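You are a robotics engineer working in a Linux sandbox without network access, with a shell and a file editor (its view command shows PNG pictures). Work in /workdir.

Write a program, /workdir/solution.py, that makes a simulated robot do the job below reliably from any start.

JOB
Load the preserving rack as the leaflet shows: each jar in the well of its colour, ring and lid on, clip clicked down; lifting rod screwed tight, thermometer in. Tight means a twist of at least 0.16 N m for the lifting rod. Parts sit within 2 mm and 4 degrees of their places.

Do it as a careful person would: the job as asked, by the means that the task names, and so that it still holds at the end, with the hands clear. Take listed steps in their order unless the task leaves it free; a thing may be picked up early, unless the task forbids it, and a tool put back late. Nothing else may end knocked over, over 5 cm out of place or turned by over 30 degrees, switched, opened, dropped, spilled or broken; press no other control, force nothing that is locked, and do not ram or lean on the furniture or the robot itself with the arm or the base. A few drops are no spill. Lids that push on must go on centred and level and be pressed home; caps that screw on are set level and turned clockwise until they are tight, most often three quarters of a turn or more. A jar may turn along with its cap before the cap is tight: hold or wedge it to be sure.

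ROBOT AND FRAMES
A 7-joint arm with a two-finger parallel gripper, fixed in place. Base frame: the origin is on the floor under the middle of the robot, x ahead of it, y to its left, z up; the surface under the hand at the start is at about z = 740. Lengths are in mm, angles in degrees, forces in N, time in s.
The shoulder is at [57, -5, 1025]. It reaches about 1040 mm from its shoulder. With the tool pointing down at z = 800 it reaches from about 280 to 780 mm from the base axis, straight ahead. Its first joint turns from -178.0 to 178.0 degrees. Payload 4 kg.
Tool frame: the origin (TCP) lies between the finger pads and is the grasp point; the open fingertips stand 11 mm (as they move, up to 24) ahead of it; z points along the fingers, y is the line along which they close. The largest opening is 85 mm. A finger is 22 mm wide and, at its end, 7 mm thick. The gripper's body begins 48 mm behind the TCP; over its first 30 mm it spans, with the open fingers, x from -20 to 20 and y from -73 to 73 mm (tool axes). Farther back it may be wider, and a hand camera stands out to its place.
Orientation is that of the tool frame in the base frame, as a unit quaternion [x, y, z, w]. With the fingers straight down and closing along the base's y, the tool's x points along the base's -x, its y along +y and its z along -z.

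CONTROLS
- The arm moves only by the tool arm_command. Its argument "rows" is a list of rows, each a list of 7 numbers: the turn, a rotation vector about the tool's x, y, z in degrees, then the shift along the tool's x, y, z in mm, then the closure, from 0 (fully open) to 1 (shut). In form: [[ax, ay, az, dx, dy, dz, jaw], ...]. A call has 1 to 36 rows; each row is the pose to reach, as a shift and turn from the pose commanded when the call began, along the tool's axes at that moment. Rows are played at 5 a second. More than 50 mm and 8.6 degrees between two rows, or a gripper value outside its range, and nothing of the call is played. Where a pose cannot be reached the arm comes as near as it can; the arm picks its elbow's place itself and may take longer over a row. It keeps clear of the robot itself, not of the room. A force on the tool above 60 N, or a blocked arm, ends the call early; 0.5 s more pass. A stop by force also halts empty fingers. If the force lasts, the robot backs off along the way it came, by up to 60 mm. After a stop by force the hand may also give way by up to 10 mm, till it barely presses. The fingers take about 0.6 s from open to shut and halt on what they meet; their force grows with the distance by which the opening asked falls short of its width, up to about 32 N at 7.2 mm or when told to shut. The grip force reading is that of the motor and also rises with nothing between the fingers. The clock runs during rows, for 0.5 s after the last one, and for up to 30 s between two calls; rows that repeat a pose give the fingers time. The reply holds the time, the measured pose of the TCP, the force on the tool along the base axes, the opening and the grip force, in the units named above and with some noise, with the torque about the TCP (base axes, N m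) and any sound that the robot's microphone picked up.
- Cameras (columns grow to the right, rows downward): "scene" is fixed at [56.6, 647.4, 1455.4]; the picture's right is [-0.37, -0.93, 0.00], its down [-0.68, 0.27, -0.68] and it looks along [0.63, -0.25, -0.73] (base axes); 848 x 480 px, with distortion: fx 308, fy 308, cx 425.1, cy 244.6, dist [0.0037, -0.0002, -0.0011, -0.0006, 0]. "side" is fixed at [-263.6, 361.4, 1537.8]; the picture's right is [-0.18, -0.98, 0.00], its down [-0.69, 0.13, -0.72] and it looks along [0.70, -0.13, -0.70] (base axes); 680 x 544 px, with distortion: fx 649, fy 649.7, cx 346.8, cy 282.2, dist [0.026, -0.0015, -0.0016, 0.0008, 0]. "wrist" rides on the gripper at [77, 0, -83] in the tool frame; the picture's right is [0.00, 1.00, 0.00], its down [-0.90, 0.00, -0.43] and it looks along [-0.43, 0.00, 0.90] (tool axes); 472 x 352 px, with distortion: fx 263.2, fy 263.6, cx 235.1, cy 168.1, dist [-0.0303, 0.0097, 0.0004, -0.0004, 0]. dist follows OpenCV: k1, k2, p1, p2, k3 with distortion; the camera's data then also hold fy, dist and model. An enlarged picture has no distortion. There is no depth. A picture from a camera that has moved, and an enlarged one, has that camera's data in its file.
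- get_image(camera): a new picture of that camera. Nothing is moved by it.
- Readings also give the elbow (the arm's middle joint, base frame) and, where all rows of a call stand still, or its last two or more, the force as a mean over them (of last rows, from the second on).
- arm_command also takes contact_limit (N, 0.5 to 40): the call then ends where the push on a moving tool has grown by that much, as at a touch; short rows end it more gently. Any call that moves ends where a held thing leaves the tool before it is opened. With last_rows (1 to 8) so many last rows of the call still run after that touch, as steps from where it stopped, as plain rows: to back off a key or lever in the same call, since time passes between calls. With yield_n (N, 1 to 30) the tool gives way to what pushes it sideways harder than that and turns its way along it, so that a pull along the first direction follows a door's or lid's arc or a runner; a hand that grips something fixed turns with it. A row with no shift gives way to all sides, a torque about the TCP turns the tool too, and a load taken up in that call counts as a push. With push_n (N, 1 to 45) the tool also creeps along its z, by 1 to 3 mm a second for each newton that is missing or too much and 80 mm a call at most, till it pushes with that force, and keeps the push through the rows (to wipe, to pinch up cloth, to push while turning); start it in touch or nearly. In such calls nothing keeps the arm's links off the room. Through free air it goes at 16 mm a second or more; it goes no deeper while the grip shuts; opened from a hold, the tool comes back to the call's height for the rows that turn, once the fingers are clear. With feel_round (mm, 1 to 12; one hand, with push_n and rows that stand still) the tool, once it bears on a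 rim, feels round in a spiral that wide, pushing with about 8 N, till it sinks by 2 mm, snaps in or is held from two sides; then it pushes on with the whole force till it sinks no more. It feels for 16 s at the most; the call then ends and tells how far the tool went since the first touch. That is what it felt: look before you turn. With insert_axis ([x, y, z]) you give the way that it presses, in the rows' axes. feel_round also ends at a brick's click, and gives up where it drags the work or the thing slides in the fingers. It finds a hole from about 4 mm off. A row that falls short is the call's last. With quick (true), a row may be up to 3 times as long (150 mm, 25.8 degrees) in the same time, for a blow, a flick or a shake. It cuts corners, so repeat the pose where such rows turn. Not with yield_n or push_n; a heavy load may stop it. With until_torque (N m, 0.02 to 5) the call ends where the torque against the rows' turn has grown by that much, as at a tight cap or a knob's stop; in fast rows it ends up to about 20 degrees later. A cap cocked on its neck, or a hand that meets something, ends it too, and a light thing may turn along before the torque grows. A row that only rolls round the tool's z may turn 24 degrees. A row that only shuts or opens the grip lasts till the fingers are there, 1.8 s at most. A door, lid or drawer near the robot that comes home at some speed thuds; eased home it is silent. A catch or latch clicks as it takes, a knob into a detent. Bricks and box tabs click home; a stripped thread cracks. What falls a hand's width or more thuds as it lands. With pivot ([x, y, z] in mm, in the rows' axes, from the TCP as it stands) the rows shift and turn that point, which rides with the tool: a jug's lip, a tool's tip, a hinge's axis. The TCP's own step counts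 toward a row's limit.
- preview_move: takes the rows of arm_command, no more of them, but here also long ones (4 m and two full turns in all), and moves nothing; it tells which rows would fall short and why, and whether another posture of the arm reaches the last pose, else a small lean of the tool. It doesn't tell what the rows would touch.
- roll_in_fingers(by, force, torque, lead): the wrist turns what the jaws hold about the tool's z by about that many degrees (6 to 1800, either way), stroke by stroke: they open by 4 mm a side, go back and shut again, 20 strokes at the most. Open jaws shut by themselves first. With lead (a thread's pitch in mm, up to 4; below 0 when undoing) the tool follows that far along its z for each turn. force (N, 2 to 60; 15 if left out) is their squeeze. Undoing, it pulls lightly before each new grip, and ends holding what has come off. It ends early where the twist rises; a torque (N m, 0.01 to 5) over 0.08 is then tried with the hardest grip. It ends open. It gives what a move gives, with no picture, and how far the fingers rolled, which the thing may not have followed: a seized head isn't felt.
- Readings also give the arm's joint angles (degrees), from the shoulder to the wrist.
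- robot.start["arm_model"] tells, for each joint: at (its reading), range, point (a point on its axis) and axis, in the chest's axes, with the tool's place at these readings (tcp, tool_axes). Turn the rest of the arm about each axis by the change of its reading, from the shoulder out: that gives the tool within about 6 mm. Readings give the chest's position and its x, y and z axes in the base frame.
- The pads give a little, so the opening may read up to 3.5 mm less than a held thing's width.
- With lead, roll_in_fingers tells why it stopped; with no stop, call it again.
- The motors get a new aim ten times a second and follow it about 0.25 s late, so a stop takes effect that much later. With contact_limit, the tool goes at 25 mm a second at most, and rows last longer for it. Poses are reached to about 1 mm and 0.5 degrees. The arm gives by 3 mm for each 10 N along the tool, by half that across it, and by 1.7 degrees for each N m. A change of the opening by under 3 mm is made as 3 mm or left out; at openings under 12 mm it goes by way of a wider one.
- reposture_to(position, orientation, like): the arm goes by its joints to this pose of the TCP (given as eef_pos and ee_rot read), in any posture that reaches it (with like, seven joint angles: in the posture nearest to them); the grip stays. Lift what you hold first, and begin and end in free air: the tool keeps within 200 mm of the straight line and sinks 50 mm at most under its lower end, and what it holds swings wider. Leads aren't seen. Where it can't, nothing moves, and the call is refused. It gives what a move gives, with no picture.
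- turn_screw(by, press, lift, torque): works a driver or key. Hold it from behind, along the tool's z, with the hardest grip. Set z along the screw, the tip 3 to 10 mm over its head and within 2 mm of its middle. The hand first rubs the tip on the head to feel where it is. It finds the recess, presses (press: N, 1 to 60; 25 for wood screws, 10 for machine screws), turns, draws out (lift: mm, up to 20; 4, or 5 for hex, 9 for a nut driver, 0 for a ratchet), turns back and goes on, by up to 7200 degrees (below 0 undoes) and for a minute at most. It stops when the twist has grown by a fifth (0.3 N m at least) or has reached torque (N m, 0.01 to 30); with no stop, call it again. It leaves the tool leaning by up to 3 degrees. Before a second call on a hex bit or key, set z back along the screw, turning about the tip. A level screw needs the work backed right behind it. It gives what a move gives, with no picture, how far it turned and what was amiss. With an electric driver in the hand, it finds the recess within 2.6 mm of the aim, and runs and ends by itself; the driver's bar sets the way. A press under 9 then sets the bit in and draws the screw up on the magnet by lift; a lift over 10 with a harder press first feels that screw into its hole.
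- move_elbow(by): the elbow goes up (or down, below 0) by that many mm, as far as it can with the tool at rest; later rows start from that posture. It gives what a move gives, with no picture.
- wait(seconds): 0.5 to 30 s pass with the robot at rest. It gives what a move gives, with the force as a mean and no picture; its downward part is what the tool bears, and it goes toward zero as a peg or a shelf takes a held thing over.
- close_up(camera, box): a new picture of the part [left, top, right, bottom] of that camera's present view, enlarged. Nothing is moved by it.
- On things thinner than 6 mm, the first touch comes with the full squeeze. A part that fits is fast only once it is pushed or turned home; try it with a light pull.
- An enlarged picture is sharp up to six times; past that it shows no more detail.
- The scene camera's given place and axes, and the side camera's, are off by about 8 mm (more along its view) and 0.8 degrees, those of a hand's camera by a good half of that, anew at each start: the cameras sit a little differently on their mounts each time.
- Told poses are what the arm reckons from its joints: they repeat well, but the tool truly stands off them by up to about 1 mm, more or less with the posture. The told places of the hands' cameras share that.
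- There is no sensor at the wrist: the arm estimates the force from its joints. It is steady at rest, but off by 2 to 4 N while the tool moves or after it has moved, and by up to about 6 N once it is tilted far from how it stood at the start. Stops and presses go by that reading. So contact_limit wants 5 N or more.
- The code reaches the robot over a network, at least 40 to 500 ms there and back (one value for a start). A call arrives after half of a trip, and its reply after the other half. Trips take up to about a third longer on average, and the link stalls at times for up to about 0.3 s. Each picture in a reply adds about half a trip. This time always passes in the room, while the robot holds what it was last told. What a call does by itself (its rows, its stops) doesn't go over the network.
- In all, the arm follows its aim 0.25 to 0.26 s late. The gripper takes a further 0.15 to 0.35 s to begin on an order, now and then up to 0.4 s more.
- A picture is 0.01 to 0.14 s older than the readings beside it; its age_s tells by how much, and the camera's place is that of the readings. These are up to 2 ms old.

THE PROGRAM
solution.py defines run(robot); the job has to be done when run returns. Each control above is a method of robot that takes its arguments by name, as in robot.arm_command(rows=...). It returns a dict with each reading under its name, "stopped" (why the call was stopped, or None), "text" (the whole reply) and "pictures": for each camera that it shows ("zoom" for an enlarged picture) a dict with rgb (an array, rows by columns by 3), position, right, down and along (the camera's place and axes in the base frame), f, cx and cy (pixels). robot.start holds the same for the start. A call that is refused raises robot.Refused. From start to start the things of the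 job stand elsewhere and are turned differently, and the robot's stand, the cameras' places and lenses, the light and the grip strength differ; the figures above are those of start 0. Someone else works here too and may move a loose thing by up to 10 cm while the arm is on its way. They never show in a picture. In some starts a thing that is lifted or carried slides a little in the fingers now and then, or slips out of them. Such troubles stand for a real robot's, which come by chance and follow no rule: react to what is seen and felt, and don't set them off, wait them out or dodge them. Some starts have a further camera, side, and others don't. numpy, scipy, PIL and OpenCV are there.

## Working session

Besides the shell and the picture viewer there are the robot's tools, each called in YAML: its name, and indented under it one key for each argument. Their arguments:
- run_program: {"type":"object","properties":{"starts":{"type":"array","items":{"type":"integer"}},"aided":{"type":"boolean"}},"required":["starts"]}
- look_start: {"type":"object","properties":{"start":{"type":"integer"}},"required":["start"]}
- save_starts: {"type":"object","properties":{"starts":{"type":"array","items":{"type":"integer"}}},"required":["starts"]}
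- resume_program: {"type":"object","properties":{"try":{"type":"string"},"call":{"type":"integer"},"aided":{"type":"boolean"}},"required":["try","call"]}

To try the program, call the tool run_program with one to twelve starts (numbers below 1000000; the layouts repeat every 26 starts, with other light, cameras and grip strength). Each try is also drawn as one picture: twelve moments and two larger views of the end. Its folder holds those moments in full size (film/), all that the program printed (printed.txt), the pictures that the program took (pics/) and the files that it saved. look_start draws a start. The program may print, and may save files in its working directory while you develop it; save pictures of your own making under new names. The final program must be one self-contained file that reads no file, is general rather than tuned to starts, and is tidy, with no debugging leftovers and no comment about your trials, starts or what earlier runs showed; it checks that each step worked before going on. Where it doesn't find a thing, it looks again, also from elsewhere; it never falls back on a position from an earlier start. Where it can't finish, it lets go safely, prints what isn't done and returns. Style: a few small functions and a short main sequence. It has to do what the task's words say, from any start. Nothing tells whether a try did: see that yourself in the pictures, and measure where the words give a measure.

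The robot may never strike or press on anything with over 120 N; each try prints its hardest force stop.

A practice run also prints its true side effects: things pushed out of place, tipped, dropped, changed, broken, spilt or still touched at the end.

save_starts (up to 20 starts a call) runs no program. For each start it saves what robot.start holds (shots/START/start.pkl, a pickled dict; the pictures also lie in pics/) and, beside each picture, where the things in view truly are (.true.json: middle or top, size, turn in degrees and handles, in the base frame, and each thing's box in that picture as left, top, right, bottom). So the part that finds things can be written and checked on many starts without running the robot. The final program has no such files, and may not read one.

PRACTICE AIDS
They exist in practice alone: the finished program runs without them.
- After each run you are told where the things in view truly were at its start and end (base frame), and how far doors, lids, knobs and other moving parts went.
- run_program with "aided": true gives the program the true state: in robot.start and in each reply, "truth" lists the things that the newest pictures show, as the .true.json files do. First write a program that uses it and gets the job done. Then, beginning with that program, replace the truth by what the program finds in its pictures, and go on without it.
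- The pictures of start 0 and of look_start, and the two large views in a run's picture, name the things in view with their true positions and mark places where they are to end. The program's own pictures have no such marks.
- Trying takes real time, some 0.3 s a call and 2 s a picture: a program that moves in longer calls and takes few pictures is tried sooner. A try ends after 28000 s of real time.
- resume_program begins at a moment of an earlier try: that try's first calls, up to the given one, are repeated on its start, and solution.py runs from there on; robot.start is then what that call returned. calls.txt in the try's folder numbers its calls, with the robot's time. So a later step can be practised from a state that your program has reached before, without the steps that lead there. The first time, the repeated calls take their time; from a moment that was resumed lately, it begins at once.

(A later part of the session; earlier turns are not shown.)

```bash
cd /workdir; wc -l src/*.py; cat src/e_bench.py
```

```text
   92 src/a_base.py
  245 src/b_arm.py
  266 src/c_parts.py
  246 src/d_see.py
  224 src/e_bench.py
  371 src/f_hand.py
  304 src/g_job.py
   10 src/h_run.py
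   44 src/x_collect.py
  111 src/x_dev.py
   18 src/x_run.py
    7 src/x_survey.py
   29 src/x_t.py
 1967 total


# ---------------------------------------------------------------- the workplace

STOCK = {**dict.fromkeys([BOARD, STAND, *JARS.values(), ROD, THERMOMETER], 1), RING: 4, LID: 4, CLIP: 4}
SIGHT = 14.5                            # the camera's clearest line of sight, from the tool's z


class Bench:
    """The arm, its camera, and what is known of the things on the table."""

    def __init__(self, robot):
        self.arm = Arm(robot)
        self.lens = robot.start["pictures"]["wrist"]
        self.mount = inverse(self.arm.pose) @ camera_pose(self.lens)
        self.correction, self.cast = np.eye(4), O
        self.table, self.things = None, []
        self.held = None                # the thing in the fingers, and the grasp
        self.tried = []                 # the poses in which the hand has come for the present thing
        self.lost = {}                  # for each kind, where one was last lost
        self.sweeps = 0
        self.surveyed = self.rack_known = False

    def of(self, kind):
        return [t for t in self.things if t.kind is kind]

    def loose(self, kind):
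        return [t for t in self.of(kind) if not t.seated]

    def lacks(self, kind):
        return STOCK[kind] - len(self.of(kind))

    def forget(self, thing, place):
        self.things.remove(thing)
        self.lost[thing.kind] = place * [1, 1, 0] + Z * TABLE

    @property
    def rack(self):
        return self.of(RACK)[0].pose

    def in_hole(self, stick):
        mouth, depth = HOLES[stick]
        return self.rack @ shift(mouth - Z * (depth + stick.body[:, 2].min()))

    def on_rack(self, things):
        return [t for t in things if t.kind in STOCK and apart(t.place, at(self.rack)) < 100]

    def on_table(self, place):
        """Whether a loose thing could be there."""
        x, y, _ = carry(inverse(self.of(LEAFLET)[0].pose), place)
        return depth_in(self.table, place) > 0 and not (x > 0 and abs(y) < 205)

    def obstacles(self, *but):
        return np.vstack([np.empty((0, 3))] + [t.points for t in self.things if t not in but])

    def picture(self, points, margin=10):
        """An enlarged wrist picture that takes in the points, once the arm is at rest."""
        self.arm.call("wait", seconds=0.5)
        local = carry(inverse(self.arm.pose @ self.mount @ self.correction), points)
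        pixels = local[:, :2] / local[:, 2:].clip(30) * self.lens["f"] + [self.lens["cx"], self.lens["cy"]]
        size = np.array(self.lens["rgb"].shape[1::-1])
        margin = margin * self.lens["f"] / local[:, 2].clip(30).mean()
        low = (pixels.min(0) - margin).clip(0, size - 60)
        high = (pixels.max(0) + margin).clip(low + 60, size)
        reply = self.arm.robot.close_up(camera="wrist", box=[int(v) for v in (*low, *high)])
        view = View(reply["pictures"]["zoom"], self.arm.pose, self.arm.width, self.correction)
        view.colours -= self.cast
        return view

    def look(self, place, radius, distance=410, side=0.0, slant=None, offset=O):
        """Moves the camera over a place and takes a picture; none where it can't get there."""
        reach, angle = radial(place + offset)
        slant = np.clip((reach - 620) / 14, 0, 35) if slant is None else slant
        pose = tool(O, angle + side, slant + SIGHT)
        sight = heading(angle + side) * np.sin(np.radians(slant)) - Z * np.cos(np.radians(slant))
        obstacles = self.obstacles()
        for farther in (0, 25, 50, 75):
            goal = shift(place + offset - (distance + farther) * sight - at(pose @ self.mount)) @ pose
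            path = self.arm.plan(goal, obstacles) if self.arm.room(goal, obstacles) > 22 else None
            if path:
                return [] if self.arm.follow(path) else [self.picture(circle(place, radius, Z)[:, :3], 0)]
        return []


def find_table(bench):
    angles = sorted(range(-60, 101, 40), reverse=bool(radial(at(bench.arm.pose))[1] > 20))
    views = [v for a in angles for v in bench.look(polar(660, a, TABLE), 600, 455, slant=20)]
    if not views:
        raise Trouble("the table was not seen")
    bench.cast = colour_cast(views)
    for view in views:
        view.colours -= bench.cast
    bench.table = table_outline(views)


def sweep(bench):
    """Close views that cover the table within the arm's reach, from other places each time.

    The far ones are taken from over the leaflet's height; the nearest wind up the shoulder.
    """
    views, stagger = [], bench.sweeps * 0.38 % 1
    bench.sweeps += 1
    for i, reach in enumerate(np.array([330, 510, 690, 860]) + 60 * stagger):
        step = np.degrees(200 / reach)
        for angle in np.arange(step * stagger - 90, 120, step)[::(-1) ** i]:
            if depth_in(bench.table, polar(reach, angle, TABLE)) > -45:
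                views += bench.look(polar(reach, angle, TABLE), 175, 410 + max(reach - 700, 0) / 4)
        if i == 0:
            bench.arm.straighten(bench.obstacles())
    bench.table = table_outline(views, bench.table)
    return views


def find_fixture(bench, kind, views, depth, askance=180):
    """The one thing of a kind that stands `depth` from the table's edge and faces the robot well enough."""
    def is_possible(thing):
        turned = wrap(bearing(thing.pose[:3, 0]) - radial(thing.place)[1])
        return depth_in(bench.table, thing.place) > depth and abs(turned) <= askance

    found = locate(kind, views, is_possible, 1, likely=[t.pose for t in bench.of(kind)]) or bench.of(kind)
    if not found:
        raise Trouble(f"the {kind.name} was not found")
    return found[0]


def find_leaflet(bench, views):
    leaflet = find_fixture(bench, LEAFLET, views, 100, 60)
    bench.things = [t for t in bench.things if t.kind is not LEAFLET] + [leaflet]


def find_rack(bench, views):
    """Finds the rack, and sets the camera true by it."""
    rack, load = find_fixture(bench, RACK, views, 80), [thing for thing in bench.things if thing.seated]
    middle, across = rack.place + Z * 10, heading(radial(rack.place)[1] + 90)
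    close = [v for s in (-150, 150) for v in bench.look(middle, 110, 330, offset=across * s)]
    for distance, side, slant in ((300, 90, 10), (230, 120, -SIGHT), (230, 0, -SIGHT), (230, -120, -SIGHT),
                                  (300, -90, 10)):
        close += bench.look(middle, 110, distance, side, slant)
    for view, thing in itertools.product(close, load):
        view.hide(carry(rack.pose @ inverse(bench.rack), thing.points))
    correction, rack = calibrate(rack, close)
    if rack.match < 0.4:
        raise Trouble("the rack was not seen clearly")
    for thing in load:
        thing.pose = rack.pose @ inverse(bench.rack) @ thing.pose
    for view in views:
        view.pose = view.told @ correction
    bench.things = [t for t in bench.things if t.kind is not RACK] + [rack]
    bench.correction, bench.rack_known = correction, True


def check_rack(bench):
    """Sees by its holes whether the rack still stands where it did."""
    view = bench.picture(bench.of(RACK)[0].points, 0)
    for thing in bench.on_rack(bench.things):
        view.hide(thing.points)
    view.hide(carry(bench.arm.pose, bench.arm.load.points))
    plain = edge_offsets(view, rack_marks, bench.rack, 1.5)[3]
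    if len(plain) > 40 and plain.mean() < 0.2:
        bench.rack_known = False
        raise Trouble("the rack has moved")


def check_load(bench):
    """Sees whether the rings and lids that nothing holds down are still on their jars."""
    load = [thing for thing in bench.things if thing.seated]
    for thing in load:
        top = max((t for t in load if apart(t.place, thing.place) < 20), key=lambda t: t.place[2])
        views = bench.look(thing.place, 45, 250) if thing is top and thing.kind in (RING, LID) else []
        if views and fit(thing.kind, thing.pose, views).match < 0.2:
            bench.forget(thing, thing.place)


def add_things(bench, kinds, views, again, lifts=(0,)):
    """Adds what the views show of missing things, the clearest first; a repeated search is less choosy."""
    plates = cKDTree(np.vstack([t.points[:, :2] for kind in (RACK, BOARD, STAND) for t in bench.of(kind)]))

    def is_possible(thing):
        alike = bench.of(ROD) + bench.of(THERMOMETER) if thing.kind in STICKS else bench.of(thing.kind)
        ground = TABLE + 6.5 * (plates.query(thing.points[:, :2])[0] < 5)
        return (bench.on_table(thing.place) and all(apart(thing.place, t.place) > 25 for t in alike)
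                and np.mean(thing.points[:, 2] < ground - 4) < 0.1)

    found = []
    for kind in filter(bench.lacks, kinds):
        astray = kind in STICKS or (again > 0 and kind not in (BOARD, STAND))
        likely = [bench.in_hole(kind)] if kind in STICKS else []
        found += locate(kind, views, is_possible, bench.lacks(kind), astray, lifts, likely)
    for thing in sorted(found, key=lambda t: -t.match):
        if thing.match > thing.kind.sure - 0.1 * again and bench.lacks(thing.kind) and is_possible(thing):
            bench.things.append(thing)


def search_near(bench, kind, place, again):
    """Looks closely, from over a place and from round it, for a thing that was lost there."""
    offsets = O, *(120 * heading(radial(place)[1] + np.arange(0, 360, 90) + 30 * again))
    views = [view for offset in offsets for view in bench.look(place, 150, 350, offset=offset)]
    add_things(bench, [kind], views, again + 1, (0, 9, 20, 40, 68))


def survey(bench):
    """Finds the table and the rack where they are not known, and all that is not yet on the rack."""
    bench.arm.straighten(bench.obstacles())
    if bench.table is None:
        find_table(bench)
    views = sweep(bench)
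    if not bench.rack_known:
        find_leaflet(bench, views)
        find_rack(bench, views)
    find_leaflet(bench, views)
    check_load(bench)
    placed = [thing for thing in bench.on_rack(bench.things) if not thing.views]
    bench.things = bench.of(RACK) + bench.of(LEAFLET) + placed
    for again in range(3):
        views = sweep(bench) if again else views
        for view in views:
            view.hide(bench.of(LEAFLET)[0].points)
        add_things(bench, (BOARD, STAND), views, again)
        add_things(bench, STOCK, views, again)
        for kind in filter(bench.lacks, bench.lost):
            search_near(bench, kind, bench.lost[kind], again)
        if not any(map(bench.lacks, STOCK)):
            break
    bench.surveyed = True
```

```bash
cd /workdir; cat src/a_base.py src/c_parts.py; cat t45.py
```

```text
"""Loads the preserving rack: jars, rings, lids, clips, lifting rod and thermometer.

Lengths are in mm and angles in degrees. A pose is a 4 x 4 matrix in the base frame.
"""
import contextlib
import itertools
from dataclasses import dataclass, field

import cv2
import numpy as np
from scipy.spatial import cKDTree
from scipy.spatial.transform import Rotation

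TABLE = 740.0
X, Y, Z = np.eye(3)
O = np.zeros(3)


class Trouble(Exception):
    """A step did not work."""


class Misfit(Trouble):
    """A planned move won't do after all; nothing has been touched."""


# ---------------------------------------------------------------- geometry

def unit(v):
    return v / np.maximum(np.linalg.norm(v, axis=-1, keepdims=True), 1e-9)


def heading(angle):
    a = np.radians(angle)
    return np.stack([np.cos(a), np.sin(a), 0 * a], -1)


def bearing(v):
    return np.degrees(np.arctan2(v[1], v[0]))


def wrap(angle, period=360):
    return (angle + period / 2) % period - period / 2


def between(u, v):
    return np.degrees(np.arccos(np.clip(unit(u) @ unit(v), -1, 1)))


def apart(p, q):
    """Distance as seen from above."""
    return np.linalg.norm((p - q)[..., :2], axis=-1)


def shift(v):
    pose = np.eye(4)
    pose[:3, 3] = v
    return pose


def turn(vector):
    pose = np.eye(4)
    pose[:3, :3] = Rotation.from_rotvec(np.array(vector, float), degrees=True).as_matrix()
    return pose


def turn_of(pose):
    return Rotation.from_matrix(pose[:3, :3]).as_rotvec(degrees=True)


def swing(u, v):
    """The least turn that takes direction u to direction v."""
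    return turn(unit(np.cross(u, v)) * between(u, v))


def at(pose):
    return pose[:3, 3]


def carry(pose, points):
    return np.asarray(points, float) @ pose[:3, :3].T + at(pose)


def flat(place, angle=0.0):
    return shift(place) @ turn(Z * angle)


def about(point, rotation):
    return shift(point) @ rotation @ shift(-point)


inverse = np.linalg.inv


# ---------------------------------------------------------------- shapes of the things
# An edge is a row of 12 numbers: point, tangent, a direction to the outside, and the tint
# (weights of log red, green and blue) in which the inside stands out from the outside.

LIGHT = np.array([0.5, 0.4, 0.1])
WARM = np.array([0.7, 0.0, -0.7])
PALE = np.array([0.9, 0.2, -0.5])
BLACK = -0.35 * LIGHT
SHADE = np.array([0.1, -0.2, -0.9])
RED = np.array([0.7, -0.7, 0.0])
COLOURS = {"purple": np.array([0.6, -0.78, 0.18]), "green": np.array([0.25, 0.55, -0.8]),
           "orange": np.array([0.65, 0.11, -0.76]), "yellow": np.array([0.46, 0.35, -0.81])}
BLUE = np.array([-0.18, 0.0, 0.18])
WELLS = {"purple": 45, "green": 135, "orange": 225, "yellow": 315}
WELL_CIRCLE, TUBE = 66.5, np.array([88.0, 0.0, 52.0])
RAIL_END = 95.0
CLIP_HALF = [(11, 19), (16, 9), (27, 9), (28.7, 6.5), (28.7, -10.5), (27.3, -14.2), (30.7, -18.8)]
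CLIP_LINE = np.array([(-x, 0, z) for x, z in CLIP_HALF[::-1]] + [(x, 0, z) for x, z in CLIP_HALF])


def edges(points, tangents, outward, tint):
    return np.hstack(np.broadcast_arrays(points, tangents, outward, tint)).astype(float)


def circle(centre, radius, tint, count=32, side=1):
    out = heading(np.arange(count) * 360 / count)
    return edges(centre + radius * out, np.cross(Z, out), side * out, tint)


def band(centre, inner, outer, tint, count=32):
    return np.vstack([circle(centre, outer, tint, count), circle(centre, inner, tint, count, -1)])


def segment(a, b, outward, tint, count):
    a, b = np.array(a, float), np.array(b, float)
    return edges(a + np.outer((np.arange(count) + 0.5) / count, b - a), unit(b - a), outward, tint)


def rectangle(length, width, z, tint, count=10):
    ends = [np.array([x * length / 2, y * width / 2, z]) for x, y in ((1, 1), (-1, 1), (-1, -1), (1, -1))]
    return np.vstack([segment(a, b, unit(np.cross(b - a, Z)), tint, count)
                      for a, b in zip(ends, ends[1:] + ends[:1])])


def flanks(eye, radius, low, high, tint, count):
    """The two sides of a cylinder round z as seen from the eye."""
    spread = np.degrees(np.arccos(min(1.0, radius / np.hypot(*eye[:2]))))
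    sides = heading(bearing(eye) + np.array([spread, -spread]))
    return np.vstack([segment(radius * s + Z * low, radius * s + Z * high, s, tint, count) for s in sides])


def rim(eye, radius, z, facing, tint, count=32):
    """The part of a cylinder's end that lies on its outline; `facing` is 1 at the top, else -1."""
    e = circle(Z * z, radius, tint, count)
    sight = eye - e[:, :3]
    keep = ((sight * e[:, 6:9]).sum(1) > 0) != (sight[:, 2] * facing > 0)
    e[:, 6:9] += facing * Z
    return e[keep]


def jar_outline(eye, tint):
    """The coloured part; from the side also the glass mouth, which tells one end from the other."""
    parts = [rim(eye, 24.5, 47, 1, tint), rim(eye, 24.4, 3.5, -1, tint)]
    if np.hypot(*eye[:2]) > 0.15 * abs(eye[2]) + 24:
        parts.append(flanks(eye, 24.5, 3.5, 47, tint, 5))
    if np.hypot(*eye[:2]) > 1.7 * abs(eye[2] - 32):
        parts.append(rim(eye, 22, 64, 1, 1.5 * WARM, 16))
    return np.vstack(parts)


def ring_outline(eye):
    ring = band(Z, 22.5, 26.6, RED)
    tab = [segment((28, y, 1), (36, y, 1), Y * y, 1.1 * RED, 4) for y in (-6, 6)]
    return np.vstack([ring[ring[:, 0] < 25.8], *tab, segment((36.5, -6, 1), (36.5, 6, 1), X, 1.1 * RED, 4)])


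def lid_outline(eye):
    return np.vstack([circle(Z * 12, 26.6, LIGHT), circle(Z * 12, 23.4, 1.01 * LIGHT, side=-1)])


def clip_outline(eye):
    """From its side a clip shows its bright cut edge, from above the outline of its strip."""
    parts = []
    for a, b in zip(CLIP_LINE, CLIP_LINE[1:]):
        normal, count = unit(np.cross(b - a, Y)), int(np.linalg.norm(b - a) / 5) + 1
        for s in (1, -1):
            if abs(eye[1]) > abs(eye[2]):
                offset = Y * 8 * np.sign(eye[1]) + 0.6 * s * normal
                parts.append(segment(a + offset, b + offset, s * normal, LIGHT, count))
            elif normal @ unit(eye - a) * np.sign(eye[2]) > 0.3 and min(a[2], b[2]) > -11:
                parts.append(segment(a + Y * 8 * s, b + Y * 8 * s, Y * s, PALE, 2 * count))
    for s in (1, -1):
        if abs(eye[1]) < abs(eye[2]):
            x, z = (30.7, -18.8) if eye[0] * s > 40 or eye[2] < 0 else (28.3, 8)
            parts.append(segment((x * s, -7, z), (x * s, 7, z), X * s, PALE, 8))
    return np.vstack(parts)


def rod_outline(eye):
    """From above, a standing rod shows only its knob."""
    if eye[2] > 2 * np.hypot(*eye[:2]):
        return circle(Z * 3, 15.4, BLACK)
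    return np.vstack([flanks(eye, 3.7, -118, -18, PALE, 20), flanks(eye, 15.4, -7, 8, BLACK, 4),
                      rim(eye, 12.5, 13, 1, BLACK), rim(eye, 3, -125, -1, PALE, 8)])


def thermometer_outline(eye):
    return np.vstack([flanks(eye, 2.75, -98, -22, PALE, 18), flanks(eye, 19.3, -3, 4, WARM, 4),
                      rim(eye, 19.3, 6.5, 1, WARM), rim(eye, 1, -107.5, -1, PALE, 8)])


def rod_tip(eye):
    """Held upright over the table, the rod shows its dark shaft and its brass thread."""
    return np.vstack([flanks(eye, 3.7, -110, -65, SHADE, 12), rim(eye, 3.7, -112, -1, -WARM, 16),
                      flanks(eye, 3.7, -123, -113, WARM, 4), rim(eye, 3.5, -125, -1, WARM, 16)])


def thermometer_tip(eye):
    return np.vstack([flanks(eye, 2.75, -100, -48, SHADE, 14), rim(eye, 1.2, -108.5, -1, 1.1 * SHADE, 12)])


def rack_outline(eye):
    wells = [band(WELL_CIRCLE * heading(WELLS[c]) + Z * 18, 25.5, 31, COLOURS[c], 12) for c in WELLS]
    return np.vstack([*wells, circle(Z * 7, 105, PALE, 24)])


def rack_marks(eye):
    """The rack's dark holes, which show its place more sharply than its wells do."""
    outer = [97.1 * heading(a) for a in range(0, 360, 10)]
    inner = [25 * heading(a) for a in range(0, 360, 45)]
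    return np.vstack([circle(p + Z * 7, 2, -LIGHT, 6) for p in outer + inner])


def leaflet_outline(eye):
    sides = [segment((0, 211 * s, 2), (20, 211 * s, 37), Y * s, PALE, 6) for s in (1, -1)]
    return np.vstack([segment((0, -211, 2), (0, 211, 2), -X, PALE, 30), *sides])


def grid(corner, *sides, pitch=5.0):
    """Points over the line, face or block that the sides span."""
    spans = [np.outer(np.linspace(0, 1, int(np.linalg.norm(s) / pitch) + 2), s) for s in sides]
    return np.array([corner + sum(p) for p in itertools.product(*spans)])


def drum(centre, radius, low, high):
    """Points over the side and the ends of a cylinder."""
    rings = [(radius, z) for z in np.linspace(low, high, int((high - low) / 6) + 2)]
    rings += [(r, z) for r in np.arange(radius - 8, 0, -8) for z in (low, high)]
    return np.vstack([circle(centre + Z * z, r, Z, int(r * 1.3) + 4)[:, :3] for r, z in rings])


@dataclass
class Pinch:
    """Where the fingers can close on a thing, in its own frame."""
    place: np.ndarray
    across: np.ndarray
    width: float
    depth: float                        # how far below the place the fingertips go
    room: float                         # how much wider the fingers open
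    cost: float = 0.0


@dataclass(eq=False)
class Kind:
    """What a kind of thing looks like, how it may lie on the table and where it can be held."""
    name: str
    outline: callable
    body: np.ndarray
    rests: tuple = (np.eye(4),)
    turns: range = range(1)             # the headings that a search tries
    pitch: float = 1.0                  # the search's grid
    probe: tuple = (1.5, 2.0)           # how far inside and outside of an edge it compares
    colours: tuple = ("grey",)
    twins: range = range(1)             # turns about its z that leave it the same
    sure: float = 0.68                  # the match from which it counts as found at first sight
    pinches: list = ()

    def headings(self, rest):
        return range(1) if self.twins is ROUND and rest[2, 2] > 0.9 else self.turns


def stick_pinches(head, shaft):
    """Best near the head, where the weight is; at need over the corners of the head."""
    return ([Pinch(O, X, head, 6, 12, 1), Pinch(O, X, head, 3.5, 9, 3)]
            + [Pinch(O, unit(X + Z * skew), head + 1, 5, 13, 6) for skew in (0.3, -0.3)]
            + [Pinch(-Z * down, X, shaft, depth, 2 * depth, cost)
               for down, depth, cost in ((30, 6, 0), (48, 6, 1.5), (70, 6, 3), (27, 4, 3), (92, 4, 6))])


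def clip_pinches():
    """Across the legs, between a corner and the far foot, across the strip, and along one leg."""
    foot = CLIP_LINE[0]
    return ([Pinch(Z * 2, X, 60, 6.3, room, cost) for room, cost in ((16, 0), (8, 1))]
            + [Pinch((c + foot) / 2, unit(c - foot), np.linalg.norm(c - foot) + 1, 6.3, 13, 3)
               for c in (np.array([28.2, 0, 8]), np.array([11, 0, 19]))]
            + [Pinch(place, Y, 16, 6, 10, 2) for place in (Z * 15, X * 28 - Z * 9)]
            + [Pinch(X * 30 - Z * 4.6, unit(Z + X * skew), 28, 6.3, 14, 3) for skew in (-0.05, 0.2)])


ROUND = range(0, 360, 15)
STICK = dict(turns=range(0, 360, 3), pitch=1.5, probe=(2.7, 3), twins=ROUND)
PLANK = dict(turns=range(0, 180, 4), pitch=3.0, probe=(5, 6), colours=("orange", "yellow"))
JARS = {c: Kind(f"{c} jar", lambda eye, c=c: jar_outline(eye, 0.85 * COLOURS[c] + 0.15 * WARM),
                np.vstack([drum(O, 25, 0, 50), drum(O, 27, 50, 56), drum(O, 22.5, 56, 64)]),
                rests=(np.eye(4), shift(Z * 25.2) @ turn(Y * 88)), turns=range(0, 360, 10), pitch=2.5,
                probe=(11, 7), colours=(c,), twins=ROUND, sure=0.5,
                pinches=[Pinch(Z * z, X, 53, 10, room, cost)
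                         for z, room, cost in ((46, 20, 0), (30, 20, 0.5), (46, 10, 1), (30, 10, 1.5))])
        for c in WELLS}
RING = Kind("ring", ring_outline,
            np.vstack([circle(Z, 26.6, Z)[:, :3], grid(X * 27 - Y * 6, X * 9.5, Y * 12)]),
            rests=(np.eye(4), shift(Z * 15)), turns=range(0, 360, 10), pitch=1.25,
            colours=("orange", "purple"),
            pinches=[Pinch(X * 39, Y, 11, -1.8, 8)]
            + [Pinch(24.5 * way, way, 5, -1.8, 9, 2) for way in heading(np.arange(60, 301, 30))])
LID = Kind("lid", lid_outline, drum(O, 27, 0, 12), twins=ROUND,
           pinches=[Pinch(Z * 6, X, 53.5, 3.5, room, cost) for room, cost in ((16.5, 0), (8.5, 1))])
CLIP = Kind("clip", clip_outline,
            np.vstack([grid(a - Y * 8, b - a, Y * 16, pitch=6) for a, b in zip(CLIP_LINE, CLIP_LINE[1:])]),
            rests=(shift(Z * 19), shift(Z * 8) @ turn(X * 90), shift(Z * 19.5) @ turn(X * 180)),
            turns=range(0, 360, 4), probe=(0.6, 2.2), twins=range(0, 360, 180), pinches=clip_pinches())
ROD = Kind("lifting rod", rod_outline, np.vstack([drum(O, 4, -125, -14), drum(O, 15.5, -14, 13)]),
           rests=(shift(Z * 15.8) @ turn(Y * 84.5),), pinches=stick_pinches(31, 8), **STICK)
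THERMOMETER = Kind("thermometer", thermometer_outline,
                   np.vstack([drum(O, 3, -107.5, -6), drum(O, 21, -6, 6)]),
                   rests=(shift(Z * 20.6) @ turn(Y * 80),), pinches=stick_pinches(42, 6), **STICK)
STICKS = ROD, THERMOMETER
HOLES = {ROD: (Z * 26, 6), THERMOMETER: (TUBE, 45)}          # a stick's hole in the rack: mouth and depth
RACK = Kind("rack", rack_outline,
            np.vstack([drum(O, 105, 6, 7), drum(O, 10.5, 7, 26), drum(TUBE * [1, 1, 0], 7, 7, 52)]
                      + [circle(WELL_CIRCLE * heading(a) + Z * 23, 30, Z)[:, :3] for a in WELLS.values()]),
            turns=range(0, 360, 4), pitch=2.0, probe=(2.5, 4), colours=("grey", *COLOURS))
BOARD = Kind("ring board", lambda eye: rectangle(192, 152, 3, WARM),
             np.vstack([grid(np.array([-96, -76, 6]), X * 192, Y * 152, pitch=7)]
                       + [grid(np.array([-RAIL_END, y - 2.75, 15]), X * 2 * RAIL_END, Y * 5.5, pitch=6)
                          for y in (-55, -30, 30, 55)]), **PLANK)
STAND = Kind("stand", lambda eye: rectangle(140, 80, 3, WARM),
             np.vstack([grid(np.array([-70, -40, 6]), X * 140, Y * 80), drum(X * 30, 16, 6, 40),
                        drum(-X * 30, 16, 6, 40)]), **PLANK)
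LEAFLET = Kind("leaflet", leaflet_outline,
               np.vstack([grid(-Y * 212, Y * 424, np.array([152, 0, 274]), pitch=9),
                          grid(-Y * 212 + Z * 3, Y * 424, X * 165, pitch=12)]),
               turns=range(-90, 120, 2), pitch=4.0, probe=(5, 8))


@dataclass(eq=False)
class Thing:
    kind: Kind
    pose: np.ndarray
    match: float = 1.0                  # the share of its edges that the pictures bear out
    views: list = field(default_factory=list)
    seated: tuple = ()                  # the step by which it came onto the rack

    @property
    def place(self):
        return at(self.pose)

    @property
    def points(self):
        return carry(self.pose, self.kind.body)

    @property
    def bounds(self):
        return np.array([self.kind.body.min(0), self.kind.body.max(0)])
"leaflet candidates in every stored sweep"
import pickle,glob,sys,time
import lib
from lib import *
np.set_printoptions(suppress=True,precision=1,linewidth=200)
def view(z,cast,c):
    p=dict(z,rgb=cv2.imdecode(z['rgb'],1)); v=View(p,z['tool'],z['width'],c); v.colours-=cast; return v
def sweeps(P):
    cur=[]; last=0
    for z in P:
        if z['name']=='look' and not z['fits'] and z['position'][2]>1085 and z['call']-last<12: cur.append(z)
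        else:
            if len(cur)>=15: yield cur
            cur=[z] if z['name']=='look' and z['position'][2]>1085 else []
        last=z['call']
    if len(cur)>=15: yield cur
def cases(runs,most=3):
    for r in runs:
        P=pickle.load(open(r+'/log.pkl','rb')); SS=pickle.load(open(r+'/states.pkl','rb')); s=SS[min(SS)]
        true=[p for n,p,_ in s['things'] if n=='leaflet'][0]
        for k,sw in enumerate(sweeps(P)):
            if k==0 and min(SS)==0: sw=sw[5:]
            if k<most: yield r,sw[0]['call'],[view(z,s['cast'],s['correction']) for z in sw[:26]],true,s
if __name__=='__main__':
  for r,c,views,true,s in cases(sys.argv[1:],9):
    ok=lambda t: depth_in(s['table'],t.place)>100 and abs(wrap(bearing(t.pose[:3,0])-radial(t.place)[1]))<=60
    t0=time.time(); F=locate(LEAFLET,views,ok,1,likely=[true])
    print(r[5:],c,len(views),f'{time.time()-t0:.0f}s',' | '.join(f'{t.match:.2f} v{len(t.views)} {carry(inverse(true),t.place)[:2].round()}' for t in F[:4]))
```

```bash
cd /workdir; cat src/d_see.py
```

```text
# ---------------------------------------------------------------- seeing

LEVEL, FREE = (20, 20, 0, 0, 0, 10), (20, 20, 4, 4, 4, 10)      # how freely a fit shifts and turns a thing


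def camera_pose(picture):
    pose = shift(picture["position"])
    pose[:3, :3] = np.transpose([picture[axis] for axis in ("right", "down", "along")])
    return pose


class View:
    """An undistorted picture in log colours, blank where the fingers hide the scene."""

    def __init__(self, picture, hand, opening, correction):
        self.told = camera_pose(picture)
        self.pose = self.told @ correction
        self.focal, self.middle = picture["f"], np.array([picture["cx"], picture["cy"]])
        self.colours = np.log(cv2.GaussianBlur(np.float32(picture["rgb"]), (0, 0), 0.6) + 12)
        for box in corners(hand_boxes(opening)[:4]):
            for side in (1, -1):
                self.hide(carry(hand, box * [1, side, 1]))

    @property
    def eye(self):
        return at(self.pose)

    def project(self, points):
        local = (points - self.eye) @ self.pose[:3, :3]
        return local[..., :2] / np.maximum(local[..., 2:], 1) * self.focal + self.middle

    def hide(self, points):
        outline = cv2.convexHull(np.int32(self.project(points).clip(-20000, 20000)))
        cv2.fillConvexPoly(self.colours, outline, [np.nan] * 3)

    def sample(self, points):
        """Colours at a two-dimensional array of points."""
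        return cv2.remap(self.colours, np.float32(self.project(points)), None, cv2.INTER_LINEAR,
                         borderValue=[np.nan] * 3)

    def ground(self, pixels, height):
        rays = np.c_[(pixels - self.middle) / self.focal, np.ones(len(pixels))] @ self.pose[:3, :3].T
        return self.eye + rays * (height - self.eye[2]) / np.minimum(rays[:, 2:], -0.3)

    def field(self, height, pitch):
        """A level grid of points that covers the picture."""
        rows, columns = self.colours.shape[:2]
        seen = self.ground(np.array([(0, 0), (columns, 0), (0, rows), (columns, rows)]), height)
        xs, ys = (np.arange(seen[:, i].min(), seen[:, i].max(), pitch) for i in (0, 1))
        return np.stack(np.broadcast_arrays(xs[None], ys[:, None], height), -1)


def placed_edges(outline, pose, eye):
    """Points, outward directions square to the line of sight, and tints of a thing's edges."""
    e = outline(carry(inverse(pose), eye))
    points, tangents, outward = carry(pose, e[:, :3]), e[:, 3:6] @ pose[:3, :3].T, e[:, 6:9] @ pose[:3, :3].T
    normals = unit(np.cross(tangents, points - eye))
    return points, normals * np.sign((normals * outward).sum(1, keepdims=True)), e[:, 9:]


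def edge_offsets(view, outline, pose, reach, lenient=False):
    """For each edge point in view: how far out and how plainly the picture has that edge.

    A lenient look takes any change of colour for an edge, whatever the thing lies on.
    """
    points, normals, tints = placed_edges(outline, pose, view.eye)
    pixel = np.linalg.norm(at(pose) - view.eye) / view.focal
    gap = max(0.9 * pixel, reach / 6, 0.3)
    count = int(np.ceil(3 * max(reach, 2 * pixel) / gap))
    steps = np.arange(-count - 3, count + 4) * gap / 3
    profile = view.sample(points[:, None] + steps[:, None] * normals[:, None])
    change, steps = profile[:, :-6] - profile[:, 6:], steps[3:-3]
    contrast = (change * tints[:, None]).sum(2)
    if lenient:
        contrast = np.maximum(contrast, 0.3 * np.linalg.norm(change, axis=2))
    seen = np.isfinite(contrast).all(1)
    contrast = contrast[seen]
    best = (np.tanh(2 * contrast) * (1 - 0.4 * (steps / steps[-1]) ** 2) + 0.5 * contrast).argmax(1)
    peak = np.maximum(contrast - 0.7 * contrast[np.arange(len(best)), best, None], 0)
    peak *= abs(steps - steps[best, None]) < 1.1 * gap
    offsets = ((peak + 1e-9) * steps).sum(1) / (peak + 1e-9).sum(1)
    plain = np.clip(contrast[np.arange(len(best)), best] / 0.12 - 0.25, 0, 1)
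    return points[seen], normals[seen], offsets, plain, np.full(len(best), pixel), tints[seen, 0]


def motion_rows(frame, points, normals):
    """How each edge moves outward with a shift along and a turn about the frame's axes."""
    levers = np.radians(np.cross(points - at(frame), normals))
    return np.hstack([normals @ frame[:3, :3], levers @ frame[:3, :3]])


def robust_step(rows, offsets, weights, slack, scale):
    rows = rows * slack
    step = np.zeros(rows.shape[1])
    for _ in range(6):
        w = weights / (1 + ((rows @ step - offsets) / scale) ** 2) / scale ** 2
        step = np.linalg.solve(rows.T @ (rows * w[:, None]) + 4 * np.eye(len(step)), rows.T @ (w * offsets))
    return step * slack


def small_move(step):
    return shift(step[:3]) @ turn(step[3:6])


def level_frame(pose):
    """Upright axes at a thing, x along its length."""
    along = pose[:3, 0] if abs(pose[2, 0]) < 0.7 else pose[:3, 2]
    return flat(at(pose), bearing(along))


def fit(kind, pose, views, reach=5.0, slack=LEVEL, frame=None, outline=None, lenient=False):
    """The thing drawn onto its edges in the views. Blur may swell the edges by about a pixel."""
    slack, outline = np.r_[slack, 0.5], outline or kind.outline
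    for reach in (reach, reach, *np.geomspace(reach, min(reach, 1.5), 4)):
        found = [edge_offsets(view, outline, pose, reach, lenient) for view in views]
        points, normals, offsets, plain, pixel, groups = map(np.concatenate, zip(*found))
        axes = level_frame(pose) if frame is None else frame
        rows, tolerance = np.c_[motion_rows(axes, points, normals), pixel], 0.4 + 0.7 * pixel
        step = robust_step(rows, offsets, plain, slack, np.maximum(tolerance / 2, reach / 3))
        pose = axes @ small_move(step) @ inverse(axes) @ pose
    step[6] = max(step[6], -0.4)
    agree = plain * (abs(rows @ step - offsets) < tolerance)
    names, counts = np.unique(outline(carry(inverse(pose), views[0].eye))[:, 9], return_counts=True)
    shares = [agree[groups == n].sum() / max((groups == n).sum(), 0.6 * c) for n, c in zip(names, counts)]
    return Thing(kind, pose, np.prod(shares) ** (1 / len(shares)), views)


def colour_names(thing):
    """The names that fit the colour just inside the thing's upper edges."""
    samples = [np.full(3, np.nan)]
    for view in thing.views:
        points, normals, _ = placed_edges(thing.kind.outline, thing.pose, view.eye)
        inside = (points - thing.kind.probe[0] * normals)[points[:, 2] > np.median(points[:, 2]) - 3]
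        samples += [c - c.mean() for c in view.sample(inside[None])[0]]
    hue = np.nanmedian(samples, 0) if np.isfinite(samples).any() else O
    nearest = min(COLOURS, key=lambda c: between(hue, COLOURS[c]))
    return {name for name, fits in (("grey", np.linalg.norm(hue) < 0.34),
                                    (nearest, hue @ COLOURS[nearest] > 0.15)) if fits}


def tint_levels(colours, tint, pad):
    """The colours in one tint as bytes, twice: with what is unseen as darkest, and as lightest."""
    level = np.pad((colours @ tint - 4 * sum(tint)) * 40 + 128, pad, constant_values=np.nan).clip(1, 254)
    return np.uint8(np.nan_to_num(level, nan=0)), np.uint8(np.nan_to_num(level, nan=255))


def heading_scores(kind, rest, colours, points, normals, tints):
    """For each heading, how well the edges fit at each place of a colour map, from 0 to 100."""
    height, width = colours.shape[:2]
    pad, cap = int((np.hypot(*points.T[:2]).max() + 10) / kind.pitch), 9
    levels = {tint: tint_levels(colours, tint, pad) for tint in set(map(tuple, tints))}
    for angle in kind.headings(rest):
        inner, outer = (np.int32((carry(turn(Z * angle), points + d * normals)[:, :2] / kind.pitch).round())
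                        + pad for d in (-kind.probe[0], kind.probe[1]))
        total = np.zeros((height, width), np.uint16)
        for (ax, ay), (bx, by), tint in zip(inner, outer, map(tuple, tints)):
            step = cv2.subtract(levels[tint][0][ay:ay + height, ax:ax + width],
                                levels[tint][1][by:by + height, bx:bx + width])
            total += cv2.threshold(step, cap, cap, cv2.THRESH_TRUNC)[1]
        yield angle, cv2.convertScaleAbs(total, alpha=100 / cap / len(points))


def guesses(kind, rest, view, count):
    """The likeliest poses of a kind of thing in one view, by trying all places and headings."""
    whole = placed_edges(kind.outline, rest, Z * 1e4 + X)
    keep = np.linspace(0, len(whole[0]) - 1, min(len(whole[0]), 56)).astype(int)
    points, normals, tints = (part[keep] for part in whole)
    places = view.field(TABLE + np.median(points[:, 2]), kind.pitch)
    best, angles = np.zeros(places.shape[:2], np.uint8), np.zeros(places.shape[:2], np.int16)
    for angle, scores in heading_scores(kind, rest, view.sample(places), points, normals, tints):
        angles[scores > best] = angle
        best = cv2.max(best, scores)
    found = []
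    for _ in range(count):
        _, score, _, (x, y) = cv2.minMaxLoc(best)
        if score > 45:
            found.append((score, flat(places[y, x] * [1, 1, 0] + Z * TABLE, angles[y, x]) @ rest))
        cv2.circle(best, (x, y), int(18 / kind.pitch), 0, -1)
    return found


def calibrate(rack, views):
    """The true seat of the hand camera, as a correction, and the rack's pose along with it."""
    pose, correction = rack.pose, np.eye(4)
    slack = np.array([10, 10, 0, 0, 0, 3, 5, 5, 5, 1, 1, 1])
    for outline, reach in [(rack_outline, r) for r in (10, 10, 6, 3, 2)] + [(rack_marks, 1.2)] * 3:
        found = [edge_offsets(view, outline, pose, reach) for view in views]
        rows = [np.hstack([motion_rows(pose, points, normals), -motion_rows(view.pose, points, normals)])
                for view, (points, normals, *_) in zip(views, found)]
        _, _, offsets, plain, *_ = map(np.concatenate, zip(*found))
        step = robust_step(np.vstack(rows), offsets, plain, slack, reach / 3)
        pose, correction = pose @ small_move(step), correction @ small_move(step[6:])
        for view in views:
            view.pose = view.told @ correction
    return correction, Thing(RACK, pose, np.mean(plain * (abs(offsets) < 1)))


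def colour_cast(views):
    """How the colour of the table, the bluest thing in the views, differs from its plain blue."""
    colours = np.vstack([view.colours[::8, ::8].reshape(-1, 3) for view in views])
    table = np.median(colours[colours @ WARM < np.nanpercentile(colours @ WARM, 35)], 0)
    return table - table.mean() - BLUE


def table_outline(views, known=None):
    """The convex outline of the blue table top, as far as it is known and seen."""
    points = [] if known is None else [known[:, 0]]
    for view in views:
        blue = cv2.erode(np.uint8(view.colours @ WARM < -0.14), np.ones((7, 7)))
        points.append(view.ground(np.argwhere(blue[::4, ::4])[:, ::-1] * 4, TABLE)[:, :2])
    return cv2.convexHull(np.float32(np.vstack(points)))


def depth_in(outline, place):
    return cv2.pointPolygonTest(outline, (float(place[0]), float(place[1])), True)


def seeing(views, place):
    return [v for v in views if np.isfinite(v.sample(place[None, None])).all()]


def locate(kind, views, allowed, count, astray=False, lifts=(0,), likely=()):
    """The allowed things of a kind that the views show, the best first.

    Things that are astray may lie askew on top of others, and so be lifted.
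    """
    rests = [shift(Z * lift) @ rest for lift in lifts for rest in kind.rests]
    hints = [g for view in views for rest in rests for g in guesses(kind, rest, view, count + 2)]
    tried, found = [], []
    for pose in [*likely, *(pose for _, pose in sorted(hints, key=lambda g: -g[0]))]:
        is_new = not any(np.allclose(pose, p, rtol=0, atol=[0.2, 0.2, 0.2, 4]) for p in tried)
        if len(tried) < 10 * (count + len(rests)) and is_new and allowed(Thing(kind, pose)):
            tried.append(pose)
            level = fit(kind, pose, seeing(views, at(pose)) or views, 2 * kind.pitch + 3)
            found.append(level)
            for lenient, doubt in ((False, 0.05), (True, 0.15)) if astray and level.match < 0.85 else ():
                found.append(fit(kind, pose, level.views, 2 * kind.pitch + 3, FREE, lenient=lenient))
                found[-1].match -= doubt
    things = []
    for thing in sorted(found, key=lambda t: -t.match):
        if (all(apart(thing.place, t.place) > 25 for t in things) and allowed(thing)
                and colour_names(thing) & set(kind.colours)):
            things.append(thing)
    return things
```

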